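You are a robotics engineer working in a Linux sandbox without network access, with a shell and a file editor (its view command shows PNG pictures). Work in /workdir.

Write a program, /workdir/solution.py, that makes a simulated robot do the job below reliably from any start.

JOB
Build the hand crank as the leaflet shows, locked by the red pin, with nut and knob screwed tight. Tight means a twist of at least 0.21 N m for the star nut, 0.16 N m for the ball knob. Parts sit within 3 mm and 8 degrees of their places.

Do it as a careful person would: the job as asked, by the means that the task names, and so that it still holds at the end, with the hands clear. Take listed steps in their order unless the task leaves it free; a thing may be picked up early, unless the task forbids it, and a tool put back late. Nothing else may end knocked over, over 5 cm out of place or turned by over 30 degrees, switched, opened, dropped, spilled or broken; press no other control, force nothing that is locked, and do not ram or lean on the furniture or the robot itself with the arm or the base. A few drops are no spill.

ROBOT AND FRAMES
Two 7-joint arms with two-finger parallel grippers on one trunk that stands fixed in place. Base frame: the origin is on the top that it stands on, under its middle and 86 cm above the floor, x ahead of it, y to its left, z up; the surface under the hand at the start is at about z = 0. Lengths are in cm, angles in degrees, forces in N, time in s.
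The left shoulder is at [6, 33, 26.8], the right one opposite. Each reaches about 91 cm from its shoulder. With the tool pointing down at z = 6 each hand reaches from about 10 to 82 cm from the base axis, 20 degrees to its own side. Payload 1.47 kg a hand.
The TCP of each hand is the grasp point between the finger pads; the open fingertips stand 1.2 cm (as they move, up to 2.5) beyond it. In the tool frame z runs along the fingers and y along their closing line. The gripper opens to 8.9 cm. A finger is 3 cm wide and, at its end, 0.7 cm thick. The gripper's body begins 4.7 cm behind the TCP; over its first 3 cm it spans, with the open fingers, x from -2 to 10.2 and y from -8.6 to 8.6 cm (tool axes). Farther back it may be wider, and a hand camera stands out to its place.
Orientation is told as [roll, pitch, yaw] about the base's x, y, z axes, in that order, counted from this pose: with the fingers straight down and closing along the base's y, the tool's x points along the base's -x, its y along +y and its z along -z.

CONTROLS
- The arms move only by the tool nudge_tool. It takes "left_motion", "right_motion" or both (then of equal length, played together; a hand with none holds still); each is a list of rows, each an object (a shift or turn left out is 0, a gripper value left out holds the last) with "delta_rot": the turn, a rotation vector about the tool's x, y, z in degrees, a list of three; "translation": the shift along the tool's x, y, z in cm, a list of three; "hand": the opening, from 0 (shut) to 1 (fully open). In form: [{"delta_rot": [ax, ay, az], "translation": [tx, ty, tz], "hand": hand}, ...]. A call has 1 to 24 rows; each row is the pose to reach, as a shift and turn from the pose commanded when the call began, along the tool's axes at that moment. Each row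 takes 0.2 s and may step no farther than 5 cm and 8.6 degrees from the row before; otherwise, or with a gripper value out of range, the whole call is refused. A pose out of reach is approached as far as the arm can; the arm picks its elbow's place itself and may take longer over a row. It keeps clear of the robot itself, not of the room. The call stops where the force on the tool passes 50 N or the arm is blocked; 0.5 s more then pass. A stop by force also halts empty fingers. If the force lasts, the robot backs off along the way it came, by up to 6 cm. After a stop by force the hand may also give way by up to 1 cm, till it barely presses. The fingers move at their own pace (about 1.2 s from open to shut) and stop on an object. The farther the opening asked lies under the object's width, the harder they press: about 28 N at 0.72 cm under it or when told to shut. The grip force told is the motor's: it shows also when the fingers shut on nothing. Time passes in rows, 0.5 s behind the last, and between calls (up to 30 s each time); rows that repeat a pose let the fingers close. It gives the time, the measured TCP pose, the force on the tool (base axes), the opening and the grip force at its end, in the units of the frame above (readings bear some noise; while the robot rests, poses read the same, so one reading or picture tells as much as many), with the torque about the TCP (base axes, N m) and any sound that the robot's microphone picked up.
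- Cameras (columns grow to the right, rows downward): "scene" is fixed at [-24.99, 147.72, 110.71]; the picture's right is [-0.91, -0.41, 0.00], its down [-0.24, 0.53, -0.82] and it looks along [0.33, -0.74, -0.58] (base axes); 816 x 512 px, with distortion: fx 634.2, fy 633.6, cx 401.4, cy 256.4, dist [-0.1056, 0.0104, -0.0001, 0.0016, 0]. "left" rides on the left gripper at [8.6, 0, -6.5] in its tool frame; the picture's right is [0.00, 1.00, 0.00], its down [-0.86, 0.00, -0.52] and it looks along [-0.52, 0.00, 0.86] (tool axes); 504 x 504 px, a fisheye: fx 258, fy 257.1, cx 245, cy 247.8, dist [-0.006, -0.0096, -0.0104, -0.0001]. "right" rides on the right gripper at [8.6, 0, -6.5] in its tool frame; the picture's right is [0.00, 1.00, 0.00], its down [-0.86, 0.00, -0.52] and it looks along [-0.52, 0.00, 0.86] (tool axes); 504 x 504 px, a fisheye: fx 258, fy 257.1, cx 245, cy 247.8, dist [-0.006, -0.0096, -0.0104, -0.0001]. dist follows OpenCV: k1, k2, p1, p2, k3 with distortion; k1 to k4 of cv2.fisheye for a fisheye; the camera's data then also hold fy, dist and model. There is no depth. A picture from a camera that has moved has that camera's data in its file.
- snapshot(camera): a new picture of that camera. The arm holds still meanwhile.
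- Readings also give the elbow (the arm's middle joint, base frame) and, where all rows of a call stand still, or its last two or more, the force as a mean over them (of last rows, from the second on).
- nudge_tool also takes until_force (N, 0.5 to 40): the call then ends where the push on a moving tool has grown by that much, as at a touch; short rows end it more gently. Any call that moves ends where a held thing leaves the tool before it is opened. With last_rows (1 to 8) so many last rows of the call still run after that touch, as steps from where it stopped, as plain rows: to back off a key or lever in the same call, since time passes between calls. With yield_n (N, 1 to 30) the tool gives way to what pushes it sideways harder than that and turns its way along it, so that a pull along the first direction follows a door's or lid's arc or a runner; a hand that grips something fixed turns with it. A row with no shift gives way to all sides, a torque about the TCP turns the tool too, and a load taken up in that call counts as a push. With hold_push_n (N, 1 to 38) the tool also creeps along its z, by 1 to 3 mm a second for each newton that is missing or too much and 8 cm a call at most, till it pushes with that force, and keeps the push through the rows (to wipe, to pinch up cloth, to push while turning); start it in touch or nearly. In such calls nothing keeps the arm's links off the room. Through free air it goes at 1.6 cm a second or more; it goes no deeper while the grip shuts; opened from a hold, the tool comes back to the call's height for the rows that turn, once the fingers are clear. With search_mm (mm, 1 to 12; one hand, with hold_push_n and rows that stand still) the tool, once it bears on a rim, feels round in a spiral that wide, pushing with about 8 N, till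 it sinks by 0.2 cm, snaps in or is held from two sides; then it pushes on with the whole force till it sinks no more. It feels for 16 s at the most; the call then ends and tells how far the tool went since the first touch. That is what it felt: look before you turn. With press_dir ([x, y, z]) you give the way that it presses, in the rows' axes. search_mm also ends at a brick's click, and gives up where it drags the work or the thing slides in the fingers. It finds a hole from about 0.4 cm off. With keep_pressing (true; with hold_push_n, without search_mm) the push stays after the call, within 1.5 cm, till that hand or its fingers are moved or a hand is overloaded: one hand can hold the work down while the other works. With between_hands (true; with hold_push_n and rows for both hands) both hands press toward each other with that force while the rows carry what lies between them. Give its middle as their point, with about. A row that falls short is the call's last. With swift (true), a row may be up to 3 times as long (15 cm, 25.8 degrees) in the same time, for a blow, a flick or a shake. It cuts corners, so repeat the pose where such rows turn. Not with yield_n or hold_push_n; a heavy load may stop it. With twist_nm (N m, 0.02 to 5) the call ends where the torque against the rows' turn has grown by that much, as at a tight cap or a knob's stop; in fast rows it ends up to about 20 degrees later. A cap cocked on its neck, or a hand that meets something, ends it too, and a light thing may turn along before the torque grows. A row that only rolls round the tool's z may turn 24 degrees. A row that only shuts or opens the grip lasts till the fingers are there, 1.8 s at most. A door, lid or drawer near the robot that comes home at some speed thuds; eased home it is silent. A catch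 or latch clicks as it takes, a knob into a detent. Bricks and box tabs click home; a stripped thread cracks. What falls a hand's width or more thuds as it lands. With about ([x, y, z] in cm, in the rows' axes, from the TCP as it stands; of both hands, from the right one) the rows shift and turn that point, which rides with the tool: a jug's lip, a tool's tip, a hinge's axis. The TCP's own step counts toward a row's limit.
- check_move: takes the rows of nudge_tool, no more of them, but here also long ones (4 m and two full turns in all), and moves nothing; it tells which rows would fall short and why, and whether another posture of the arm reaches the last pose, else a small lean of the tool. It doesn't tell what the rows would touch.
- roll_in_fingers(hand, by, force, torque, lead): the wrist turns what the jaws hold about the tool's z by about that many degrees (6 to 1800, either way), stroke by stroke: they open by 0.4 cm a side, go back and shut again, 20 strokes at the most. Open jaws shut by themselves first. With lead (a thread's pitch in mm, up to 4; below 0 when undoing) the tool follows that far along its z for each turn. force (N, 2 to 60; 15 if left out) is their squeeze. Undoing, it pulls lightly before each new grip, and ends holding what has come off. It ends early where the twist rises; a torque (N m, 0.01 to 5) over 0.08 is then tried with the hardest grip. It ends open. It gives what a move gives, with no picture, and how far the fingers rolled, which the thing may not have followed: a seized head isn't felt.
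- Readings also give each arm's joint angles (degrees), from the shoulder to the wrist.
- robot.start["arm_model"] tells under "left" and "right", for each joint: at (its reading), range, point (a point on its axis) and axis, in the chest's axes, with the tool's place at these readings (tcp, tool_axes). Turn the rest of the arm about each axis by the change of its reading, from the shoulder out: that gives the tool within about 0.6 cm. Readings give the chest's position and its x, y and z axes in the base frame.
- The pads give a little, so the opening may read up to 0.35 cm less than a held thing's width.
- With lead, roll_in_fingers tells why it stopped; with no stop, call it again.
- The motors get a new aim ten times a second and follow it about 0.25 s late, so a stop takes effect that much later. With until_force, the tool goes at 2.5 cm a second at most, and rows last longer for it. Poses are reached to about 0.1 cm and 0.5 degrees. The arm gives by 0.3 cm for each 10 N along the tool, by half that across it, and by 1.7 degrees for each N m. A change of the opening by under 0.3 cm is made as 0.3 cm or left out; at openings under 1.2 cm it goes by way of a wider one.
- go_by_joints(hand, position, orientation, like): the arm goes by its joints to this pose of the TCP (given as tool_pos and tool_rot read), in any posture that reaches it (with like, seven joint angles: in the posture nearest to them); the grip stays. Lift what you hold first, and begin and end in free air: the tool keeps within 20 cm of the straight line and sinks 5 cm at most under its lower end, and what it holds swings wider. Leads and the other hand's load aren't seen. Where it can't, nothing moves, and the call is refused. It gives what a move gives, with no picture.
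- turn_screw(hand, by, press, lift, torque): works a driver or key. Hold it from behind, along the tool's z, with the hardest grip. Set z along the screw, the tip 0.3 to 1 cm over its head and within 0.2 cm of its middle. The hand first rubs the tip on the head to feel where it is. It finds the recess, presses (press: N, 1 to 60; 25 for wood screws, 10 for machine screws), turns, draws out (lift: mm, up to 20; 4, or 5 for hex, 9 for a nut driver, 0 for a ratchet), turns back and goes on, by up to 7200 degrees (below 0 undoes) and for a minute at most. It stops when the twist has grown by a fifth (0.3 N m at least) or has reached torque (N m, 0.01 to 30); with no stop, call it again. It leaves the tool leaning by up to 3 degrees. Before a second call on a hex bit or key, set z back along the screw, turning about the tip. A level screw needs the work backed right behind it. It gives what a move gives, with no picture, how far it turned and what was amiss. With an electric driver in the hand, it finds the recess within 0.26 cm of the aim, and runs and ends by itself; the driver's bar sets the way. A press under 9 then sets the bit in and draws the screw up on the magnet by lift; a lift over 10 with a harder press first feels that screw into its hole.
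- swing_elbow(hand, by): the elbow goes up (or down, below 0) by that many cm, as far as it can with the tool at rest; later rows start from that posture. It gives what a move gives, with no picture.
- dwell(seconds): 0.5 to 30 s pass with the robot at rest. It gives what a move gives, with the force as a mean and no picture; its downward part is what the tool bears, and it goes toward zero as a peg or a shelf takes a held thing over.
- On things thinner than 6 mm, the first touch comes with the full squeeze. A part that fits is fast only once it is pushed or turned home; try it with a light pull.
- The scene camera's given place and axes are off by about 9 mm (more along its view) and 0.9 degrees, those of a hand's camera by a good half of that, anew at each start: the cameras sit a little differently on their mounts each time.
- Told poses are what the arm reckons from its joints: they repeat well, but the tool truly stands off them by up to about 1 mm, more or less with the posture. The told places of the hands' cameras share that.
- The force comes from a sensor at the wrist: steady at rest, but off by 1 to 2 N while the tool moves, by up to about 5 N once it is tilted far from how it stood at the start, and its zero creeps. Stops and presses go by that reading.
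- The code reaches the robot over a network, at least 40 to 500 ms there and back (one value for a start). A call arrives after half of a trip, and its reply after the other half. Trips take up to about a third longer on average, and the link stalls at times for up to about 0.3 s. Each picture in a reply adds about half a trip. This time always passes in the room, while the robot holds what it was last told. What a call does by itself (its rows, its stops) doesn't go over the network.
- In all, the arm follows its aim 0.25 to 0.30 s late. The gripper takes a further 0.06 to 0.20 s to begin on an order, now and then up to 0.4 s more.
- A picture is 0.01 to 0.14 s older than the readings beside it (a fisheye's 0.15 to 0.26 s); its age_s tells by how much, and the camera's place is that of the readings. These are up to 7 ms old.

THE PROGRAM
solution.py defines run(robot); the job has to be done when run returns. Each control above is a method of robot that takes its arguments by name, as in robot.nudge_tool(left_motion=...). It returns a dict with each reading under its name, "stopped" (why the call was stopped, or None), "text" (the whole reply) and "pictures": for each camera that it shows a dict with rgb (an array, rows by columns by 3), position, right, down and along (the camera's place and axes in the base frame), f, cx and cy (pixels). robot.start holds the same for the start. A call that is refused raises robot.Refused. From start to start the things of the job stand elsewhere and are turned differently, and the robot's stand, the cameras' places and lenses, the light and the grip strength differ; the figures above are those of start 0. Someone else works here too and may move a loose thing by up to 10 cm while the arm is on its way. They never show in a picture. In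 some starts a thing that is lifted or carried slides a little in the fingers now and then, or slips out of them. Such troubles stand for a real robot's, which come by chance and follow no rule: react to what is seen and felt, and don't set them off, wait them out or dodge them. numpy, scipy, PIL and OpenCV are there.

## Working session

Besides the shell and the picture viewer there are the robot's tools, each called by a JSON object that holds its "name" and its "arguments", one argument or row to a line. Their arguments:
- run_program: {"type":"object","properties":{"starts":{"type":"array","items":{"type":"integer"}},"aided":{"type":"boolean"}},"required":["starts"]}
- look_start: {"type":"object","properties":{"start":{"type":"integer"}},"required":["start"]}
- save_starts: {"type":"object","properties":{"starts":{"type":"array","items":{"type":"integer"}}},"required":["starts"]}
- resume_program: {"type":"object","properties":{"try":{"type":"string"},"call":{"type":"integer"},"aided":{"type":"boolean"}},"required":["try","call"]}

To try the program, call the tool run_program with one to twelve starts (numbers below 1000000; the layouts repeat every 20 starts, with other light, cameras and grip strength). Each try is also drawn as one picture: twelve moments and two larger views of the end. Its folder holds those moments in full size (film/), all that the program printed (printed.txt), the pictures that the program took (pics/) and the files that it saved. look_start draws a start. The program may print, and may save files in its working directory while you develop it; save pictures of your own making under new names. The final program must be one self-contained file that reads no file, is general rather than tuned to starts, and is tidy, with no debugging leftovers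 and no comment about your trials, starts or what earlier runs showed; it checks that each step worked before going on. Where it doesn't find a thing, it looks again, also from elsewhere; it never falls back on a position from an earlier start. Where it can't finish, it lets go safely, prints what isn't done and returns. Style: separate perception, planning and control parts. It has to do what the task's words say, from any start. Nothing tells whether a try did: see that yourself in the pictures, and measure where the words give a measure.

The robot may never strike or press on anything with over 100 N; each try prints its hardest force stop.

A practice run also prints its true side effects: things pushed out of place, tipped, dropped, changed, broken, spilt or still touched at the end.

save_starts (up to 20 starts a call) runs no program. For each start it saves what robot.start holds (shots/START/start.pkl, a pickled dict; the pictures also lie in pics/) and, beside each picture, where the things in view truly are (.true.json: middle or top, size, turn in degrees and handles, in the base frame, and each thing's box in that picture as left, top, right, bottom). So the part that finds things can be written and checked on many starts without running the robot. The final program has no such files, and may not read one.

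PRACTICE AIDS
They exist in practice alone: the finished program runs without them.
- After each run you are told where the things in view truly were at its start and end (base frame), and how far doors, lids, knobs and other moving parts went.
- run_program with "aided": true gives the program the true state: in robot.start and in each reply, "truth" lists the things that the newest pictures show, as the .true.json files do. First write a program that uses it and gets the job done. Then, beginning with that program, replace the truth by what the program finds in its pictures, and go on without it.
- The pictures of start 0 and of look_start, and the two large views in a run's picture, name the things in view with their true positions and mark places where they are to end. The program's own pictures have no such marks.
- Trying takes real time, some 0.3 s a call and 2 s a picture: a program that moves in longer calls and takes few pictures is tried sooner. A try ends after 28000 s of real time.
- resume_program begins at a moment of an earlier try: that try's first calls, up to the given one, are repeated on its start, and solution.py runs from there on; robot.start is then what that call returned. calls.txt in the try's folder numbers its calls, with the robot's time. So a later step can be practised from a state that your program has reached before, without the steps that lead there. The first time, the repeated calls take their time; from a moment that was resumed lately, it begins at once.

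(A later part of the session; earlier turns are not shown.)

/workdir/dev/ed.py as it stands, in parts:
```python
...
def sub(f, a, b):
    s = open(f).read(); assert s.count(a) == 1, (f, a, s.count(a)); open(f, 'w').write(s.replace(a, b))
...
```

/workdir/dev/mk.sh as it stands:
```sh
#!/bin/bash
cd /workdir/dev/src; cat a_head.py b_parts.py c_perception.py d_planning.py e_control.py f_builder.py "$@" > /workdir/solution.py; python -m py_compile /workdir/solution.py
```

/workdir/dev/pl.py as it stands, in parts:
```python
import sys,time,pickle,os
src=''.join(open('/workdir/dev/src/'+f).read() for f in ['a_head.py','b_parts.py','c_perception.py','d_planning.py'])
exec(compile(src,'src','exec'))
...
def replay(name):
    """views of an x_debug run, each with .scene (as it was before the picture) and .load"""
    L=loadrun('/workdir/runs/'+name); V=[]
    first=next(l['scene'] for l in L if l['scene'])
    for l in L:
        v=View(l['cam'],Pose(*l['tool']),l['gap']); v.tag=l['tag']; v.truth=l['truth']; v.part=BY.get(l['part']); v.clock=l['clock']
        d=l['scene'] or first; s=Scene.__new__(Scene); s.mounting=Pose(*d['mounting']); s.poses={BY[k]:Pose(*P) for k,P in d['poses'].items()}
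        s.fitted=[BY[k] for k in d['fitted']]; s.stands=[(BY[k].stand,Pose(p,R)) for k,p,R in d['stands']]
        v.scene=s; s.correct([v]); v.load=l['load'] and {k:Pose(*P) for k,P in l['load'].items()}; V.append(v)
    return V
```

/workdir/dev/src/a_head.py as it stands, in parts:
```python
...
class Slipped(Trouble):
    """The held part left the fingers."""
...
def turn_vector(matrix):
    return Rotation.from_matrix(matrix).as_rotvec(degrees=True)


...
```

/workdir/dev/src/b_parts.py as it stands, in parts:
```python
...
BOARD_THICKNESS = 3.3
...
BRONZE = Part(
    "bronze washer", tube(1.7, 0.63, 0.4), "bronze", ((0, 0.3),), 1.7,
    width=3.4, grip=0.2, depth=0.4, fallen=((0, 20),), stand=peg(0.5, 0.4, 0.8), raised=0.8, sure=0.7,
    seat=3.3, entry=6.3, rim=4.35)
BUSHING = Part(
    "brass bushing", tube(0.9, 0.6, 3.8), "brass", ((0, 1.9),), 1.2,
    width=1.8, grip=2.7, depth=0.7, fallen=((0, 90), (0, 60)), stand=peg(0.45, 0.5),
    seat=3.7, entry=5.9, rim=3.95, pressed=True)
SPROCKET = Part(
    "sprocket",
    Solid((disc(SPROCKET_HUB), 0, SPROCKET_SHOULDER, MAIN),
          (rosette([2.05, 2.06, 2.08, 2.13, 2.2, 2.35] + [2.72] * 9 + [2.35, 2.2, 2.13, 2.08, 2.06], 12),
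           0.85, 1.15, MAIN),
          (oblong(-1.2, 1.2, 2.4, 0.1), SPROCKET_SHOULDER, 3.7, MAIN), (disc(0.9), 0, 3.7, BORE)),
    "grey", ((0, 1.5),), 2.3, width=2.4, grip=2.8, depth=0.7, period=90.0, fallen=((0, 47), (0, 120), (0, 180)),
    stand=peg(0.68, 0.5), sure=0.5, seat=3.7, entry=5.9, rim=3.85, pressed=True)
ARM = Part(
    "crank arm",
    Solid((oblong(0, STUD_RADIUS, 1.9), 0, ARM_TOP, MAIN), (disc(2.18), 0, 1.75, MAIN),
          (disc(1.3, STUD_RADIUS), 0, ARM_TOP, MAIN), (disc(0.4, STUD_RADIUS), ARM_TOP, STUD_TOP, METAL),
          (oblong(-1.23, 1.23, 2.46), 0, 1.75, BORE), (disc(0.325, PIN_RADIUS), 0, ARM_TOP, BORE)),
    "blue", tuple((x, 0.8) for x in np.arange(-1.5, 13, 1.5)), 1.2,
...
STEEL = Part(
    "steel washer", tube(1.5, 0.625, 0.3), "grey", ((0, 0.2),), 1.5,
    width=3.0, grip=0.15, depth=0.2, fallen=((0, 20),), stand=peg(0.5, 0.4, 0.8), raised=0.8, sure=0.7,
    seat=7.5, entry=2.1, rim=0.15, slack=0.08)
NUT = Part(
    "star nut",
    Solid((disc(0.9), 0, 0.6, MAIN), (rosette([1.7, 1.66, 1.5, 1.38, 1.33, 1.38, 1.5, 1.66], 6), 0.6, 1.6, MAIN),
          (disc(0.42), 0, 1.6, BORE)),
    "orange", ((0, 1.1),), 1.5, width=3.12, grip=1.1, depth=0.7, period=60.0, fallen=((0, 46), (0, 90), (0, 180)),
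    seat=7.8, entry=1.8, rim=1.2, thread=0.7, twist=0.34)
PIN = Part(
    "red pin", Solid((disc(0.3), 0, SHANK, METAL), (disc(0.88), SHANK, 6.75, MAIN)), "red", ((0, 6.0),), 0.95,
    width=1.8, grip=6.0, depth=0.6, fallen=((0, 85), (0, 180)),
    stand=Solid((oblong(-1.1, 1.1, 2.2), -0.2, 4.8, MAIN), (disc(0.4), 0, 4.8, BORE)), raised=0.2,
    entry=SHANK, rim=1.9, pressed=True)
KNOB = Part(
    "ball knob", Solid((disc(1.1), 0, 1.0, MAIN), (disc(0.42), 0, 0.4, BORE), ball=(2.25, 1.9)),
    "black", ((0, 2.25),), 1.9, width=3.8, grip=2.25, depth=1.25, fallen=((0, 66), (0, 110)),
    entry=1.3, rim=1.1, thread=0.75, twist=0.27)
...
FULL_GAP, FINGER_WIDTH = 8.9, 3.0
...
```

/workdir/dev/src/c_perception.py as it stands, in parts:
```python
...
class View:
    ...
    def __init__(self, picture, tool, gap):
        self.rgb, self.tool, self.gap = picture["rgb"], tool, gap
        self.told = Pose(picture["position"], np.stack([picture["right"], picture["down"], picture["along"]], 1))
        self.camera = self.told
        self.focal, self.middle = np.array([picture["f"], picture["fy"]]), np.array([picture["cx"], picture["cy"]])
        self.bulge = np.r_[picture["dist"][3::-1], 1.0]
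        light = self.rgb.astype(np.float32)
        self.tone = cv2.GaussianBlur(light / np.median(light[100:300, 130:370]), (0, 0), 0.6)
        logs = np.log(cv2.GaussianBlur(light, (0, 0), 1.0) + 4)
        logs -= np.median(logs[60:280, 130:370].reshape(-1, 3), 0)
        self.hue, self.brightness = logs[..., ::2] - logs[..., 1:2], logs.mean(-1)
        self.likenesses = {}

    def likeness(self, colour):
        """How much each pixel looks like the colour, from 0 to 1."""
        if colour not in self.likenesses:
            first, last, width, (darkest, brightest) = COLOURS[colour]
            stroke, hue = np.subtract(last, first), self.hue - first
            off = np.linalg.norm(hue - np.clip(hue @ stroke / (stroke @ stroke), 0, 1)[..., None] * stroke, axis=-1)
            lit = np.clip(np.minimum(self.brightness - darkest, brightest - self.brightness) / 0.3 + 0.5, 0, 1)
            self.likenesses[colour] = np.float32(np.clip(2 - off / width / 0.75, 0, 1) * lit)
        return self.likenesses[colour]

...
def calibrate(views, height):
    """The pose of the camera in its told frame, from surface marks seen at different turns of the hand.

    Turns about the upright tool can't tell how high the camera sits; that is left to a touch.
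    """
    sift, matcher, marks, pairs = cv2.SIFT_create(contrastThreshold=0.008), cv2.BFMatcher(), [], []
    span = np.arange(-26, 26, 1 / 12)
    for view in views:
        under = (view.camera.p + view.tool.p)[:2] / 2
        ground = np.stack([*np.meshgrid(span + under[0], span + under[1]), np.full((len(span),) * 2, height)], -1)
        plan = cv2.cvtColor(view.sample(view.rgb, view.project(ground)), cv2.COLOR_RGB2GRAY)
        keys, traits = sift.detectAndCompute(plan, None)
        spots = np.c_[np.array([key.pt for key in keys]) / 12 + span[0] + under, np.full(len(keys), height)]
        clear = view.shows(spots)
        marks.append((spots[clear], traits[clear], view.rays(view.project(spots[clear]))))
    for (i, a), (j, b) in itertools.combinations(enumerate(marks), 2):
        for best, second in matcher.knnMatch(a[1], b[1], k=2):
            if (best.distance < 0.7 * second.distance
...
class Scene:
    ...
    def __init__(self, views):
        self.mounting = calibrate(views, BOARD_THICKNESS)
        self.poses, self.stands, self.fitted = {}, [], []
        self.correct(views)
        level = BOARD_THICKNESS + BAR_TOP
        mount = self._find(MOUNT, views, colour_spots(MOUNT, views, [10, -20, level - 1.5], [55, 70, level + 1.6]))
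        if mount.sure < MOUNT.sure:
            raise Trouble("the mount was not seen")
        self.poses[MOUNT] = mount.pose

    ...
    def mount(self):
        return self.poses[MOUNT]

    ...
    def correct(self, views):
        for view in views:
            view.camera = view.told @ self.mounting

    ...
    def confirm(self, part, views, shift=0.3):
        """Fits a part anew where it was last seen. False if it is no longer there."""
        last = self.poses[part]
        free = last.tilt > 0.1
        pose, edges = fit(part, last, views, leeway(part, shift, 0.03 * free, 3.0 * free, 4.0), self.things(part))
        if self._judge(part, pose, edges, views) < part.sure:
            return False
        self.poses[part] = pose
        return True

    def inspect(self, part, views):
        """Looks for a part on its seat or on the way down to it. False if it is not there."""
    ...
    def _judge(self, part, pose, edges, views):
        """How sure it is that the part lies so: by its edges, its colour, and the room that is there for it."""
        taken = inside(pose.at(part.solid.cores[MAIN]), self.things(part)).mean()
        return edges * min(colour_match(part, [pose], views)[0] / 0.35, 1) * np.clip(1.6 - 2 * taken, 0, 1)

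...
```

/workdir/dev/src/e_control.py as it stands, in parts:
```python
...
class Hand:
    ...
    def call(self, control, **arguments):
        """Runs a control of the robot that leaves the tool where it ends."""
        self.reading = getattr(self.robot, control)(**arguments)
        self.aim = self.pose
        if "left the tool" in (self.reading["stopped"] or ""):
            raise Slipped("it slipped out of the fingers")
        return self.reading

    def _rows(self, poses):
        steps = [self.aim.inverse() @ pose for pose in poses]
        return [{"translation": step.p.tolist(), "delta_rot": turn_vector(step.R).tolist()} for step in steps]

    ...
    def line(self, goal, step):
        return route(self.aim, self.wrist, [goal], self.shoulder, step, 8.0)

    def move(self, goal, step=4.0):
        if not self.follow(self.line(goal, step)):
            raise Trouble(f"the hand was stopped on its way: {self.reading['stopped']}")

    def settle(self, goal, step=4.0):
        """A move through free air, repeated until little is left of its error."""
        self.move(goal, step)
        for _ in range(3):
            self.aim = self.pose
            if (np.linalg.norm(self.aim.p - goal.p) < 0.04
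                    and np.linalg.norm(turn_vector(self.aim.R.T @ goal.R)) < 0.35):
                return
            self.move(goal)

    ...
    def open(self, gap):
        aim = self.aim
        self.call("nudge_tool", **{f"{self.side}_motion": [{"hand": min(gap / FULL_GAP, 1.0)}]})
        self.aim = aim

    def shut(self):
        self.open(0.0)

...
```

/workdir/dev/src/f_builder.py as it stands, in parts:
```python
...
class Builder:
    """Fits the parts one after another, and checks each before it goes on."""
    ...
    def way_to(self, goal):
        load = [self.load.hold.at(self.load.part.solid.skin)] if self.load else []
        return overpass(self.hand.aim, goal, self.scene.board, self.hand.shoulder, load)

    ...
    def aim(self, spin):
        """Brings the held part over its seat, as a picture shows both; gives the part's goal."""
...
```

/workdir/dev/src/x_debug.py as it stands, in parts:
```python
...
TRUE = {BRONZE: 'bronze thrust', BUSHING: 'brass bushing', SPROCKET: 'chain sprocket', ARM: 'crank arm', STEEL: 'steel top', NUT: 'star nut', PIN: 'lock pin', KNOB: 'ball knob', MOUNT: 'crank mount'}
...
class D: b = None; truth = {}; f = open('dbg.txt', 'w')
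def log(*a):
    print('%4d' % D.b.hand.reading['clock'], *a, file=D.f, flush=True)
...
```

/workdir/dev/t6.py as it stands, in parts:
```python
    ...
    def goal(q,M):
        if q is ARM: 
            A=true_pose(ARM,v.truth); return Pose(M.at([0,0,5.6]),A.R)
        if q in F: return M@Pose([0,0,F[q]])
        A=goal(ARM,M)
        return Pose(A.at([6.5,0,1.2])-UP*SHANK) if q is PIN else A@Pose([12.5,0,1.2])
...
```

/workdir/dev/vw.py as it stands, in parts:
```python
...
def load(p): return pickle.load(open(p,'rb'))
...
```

```bash
cd /workdir/dev; python - <<'EOF'
from ed import *
sub('e_control.py','''        for _ in range(3):
            self.aim = self.pose
            if (np.linalg.norm(self.aim.p - goal.p) < 0.04
                    and np.linalg.norm(turn_vector(self.aim.R.T @ goal.R)) < 0.35):
''','''        for lenience in (1, 1, 1, 3, 3, 3):
            self.aim = self.pose
            if (np.linalg.norm(self.aim.p - goal.p) < 0.04 * lenience
                    and np.linalg.norm(turn_vector(self.aim.R.T @ goal.R)) < 0.35 * lenience):
''')
sub('c_perception.py','''        logs -= np.median(logs[60:280, 130:370].reshape(-1, 3), 0)
        self.hue, self.brightness = logs[..., ::2] - logs[..., 1:2], logs.mean(-1)
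''','''        self.hue, self.brightness = logs[..., ::2] - logs[..., 1:2], logs.mean(-1)
        self.brightness -= np.median(self.brightness[60:280, 130:370])
        self.wood = np.median(self.hue[60:280, 130:370], (0, 1))
''')
sub('c_perception.py','np.subtract(last, first), self.hue - first','np.subtract(last, first), self.hue - self.wood - first')
sub('c_perception.py','''        self.mounting = calibrate(views, BOARD_THICKNESS)
''','''        self.mounting = calibrate(views, BOARD_THICKNESS)
        self.wood = np.median([view.wood for view in views], 0)
''')
sub('c_perception.py','''        for view in views:
            view.camera = view.told @ self.mounting
''','''        """Gives the views the camera's true pose, and the colour that wood has in it."""
        for view in views:
            view.camera, view.wood = view.told @ self.mounting, self.wood
''')
sub('c_perception.py','''        if self._judge(part, pose, edges, views) < part.sure:
            return False
        self.poses[part] = pose
        return True

    def inspect''','''        if self._judge(part, pose, edges, views) < min(part.sure, 0.6):
            return False
        self.poses[part] = pose
        return True

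    def inspect''')
sub('c_perception.py','[0] / 0.35, 1)','[0] / 0.28, 1)')
sub('b_parts.py','sure=0.5, seat=3.7','sure=0.43, seat=3.7')
sub('../pl.py',"        v.scene=s; s.correct([v])","        s.wood=np.median([u.wood for u in V[:8]],0) if len(V)>=8 else v.wood\n        v.scene=s; s.correct([v])")
open('x_drop.py','w').write('''

SALT = 2
CHANCE = {BRONZE: .25, BUSHING: .3, SPROCKET: .3, ARM: .25, STEEL: .45, NUT: .45, PIN: .5, KNOB: .6}
Builder.ATTEMPTS = 8
_travel = Builder.travel
def travel(self, goal):
    h = self.hand
    if not hasattr(D, 'rng'):
        D.rng = np.random.default_rng(int(abs(self.robot.start['left_tool_pos'][0] * 100 + self.robot.start['right_tool_pos'][1] * 10000)) + SALT); D.done = set()
    if self.load and self.load.part not in D.done:
        part = self.load.part; D.done.add(part)
        if D.rng.random() < CHANCE[part]:
            *way, over = self.way_to(goal); f = D.rng.random(); lift = D.rng.random() < 0.55
            if lift: poses = h.line(way[0], 1.5); f = 0.25 + 0.75 * f
            else:
                for pose in way: h.move(pose, 1.5)
                poses = h.line(over, 2.5)
            k = min(int(f * len(poses)), 20)
            rows = h._rows((poses + poses[-1:] * 3)[:k + 3])
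            for r in rows[max(k - 1, 0):]: r['hand'] = (part.width + 0.5) / FULL_GAP
            try: h.call('nudge_tool', left_motion=rows)
            except Slipped: pass
            h.shut(); self.robot.dwell(seconds=1.5)
            t = [t for t in self.robot.snapshot(camera='scene').get('truth', []) if TRUE[part] in t['name']]
            log('DROPPED', part.name, 'lift' if lift else 'carry', 'f %.2f' % f, t and (t[0]['centre'], t[0]['tilt'], t[0]['yaw']), 'mount', self.scene.mount.p)
            raise Slipped('dropped')
    return _travel(self, goal)
Builder.travel = travel
''')
EOF
python t15.py 042_start18 042_start12 | sort; python t10.py 042_start{12,14,16,18}; ./mk.sh x_debug.py x_drop.py
```

```text
('brass bushing', 'off') 0.00/0.53/0.00/0.80 0.00/0.51/0.00/0.89
('brass bushing', 'on') 0.71/0.71/0.39/0.39 0.83/0.83/0.49/0.41
('bronze washer', 'on') 0.98/0.98/0.58/0.34 0.95/0.95/0.61/0.34
('crank arm', 'off') 0.00/0.37/0.00/0.60 0.00/0.39/0.00/0.74
('crank arm', 'on') 0.90/0.90/0.86/0.24 0.89/0.89/0.84/0.24
('sprocket', 'off') 0.31/0.31/0.39/0.87 0.28/0.28/0.33/0.89
('sprocket', 'on') 0.53/0.53/0.80/0.29 0.68/0.68/0.82/0.40
('star nut', 'off') 0.00/0.46/0.00/0.84 0.00/0.47/0.00/0.85
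('star nut', 'on') 0.93/0.93/0.79/0.27 0.89/0.89/0.82/0.24
('steel washer', 'off') 0.52/0.52/0.44/0.85 0.00/0.45/0.35/0.93
('steel washer', 'on') 0.91/0.91/0.85/0.31 0.85/0.85/0.86/0.25
start12 44 red pin true t83 True 0.28 0.91 t84 d[0.01 0.03 0.12] 11s
start12 56 red pin true t83 True 0.27 0.93 t84 d[-0.02  0.08  0.13] 10s
start14 39 star nut true t0 True 0.87 0.87 t0 d[-0.11  0.06  0.01] 13s
start16 30 crank ar true t0 True 0.94 0.96 t0 d[-0.07  0.07  0.05] 21s
start18 34 star nut true t0 True 0.9 0.9 t0 d[-0.03  0.02  0.04] 14s
start18 69 star nut true t0 True 0.88 0.87 t0 d[ 0.02 -0.01  0.04] 15s
```

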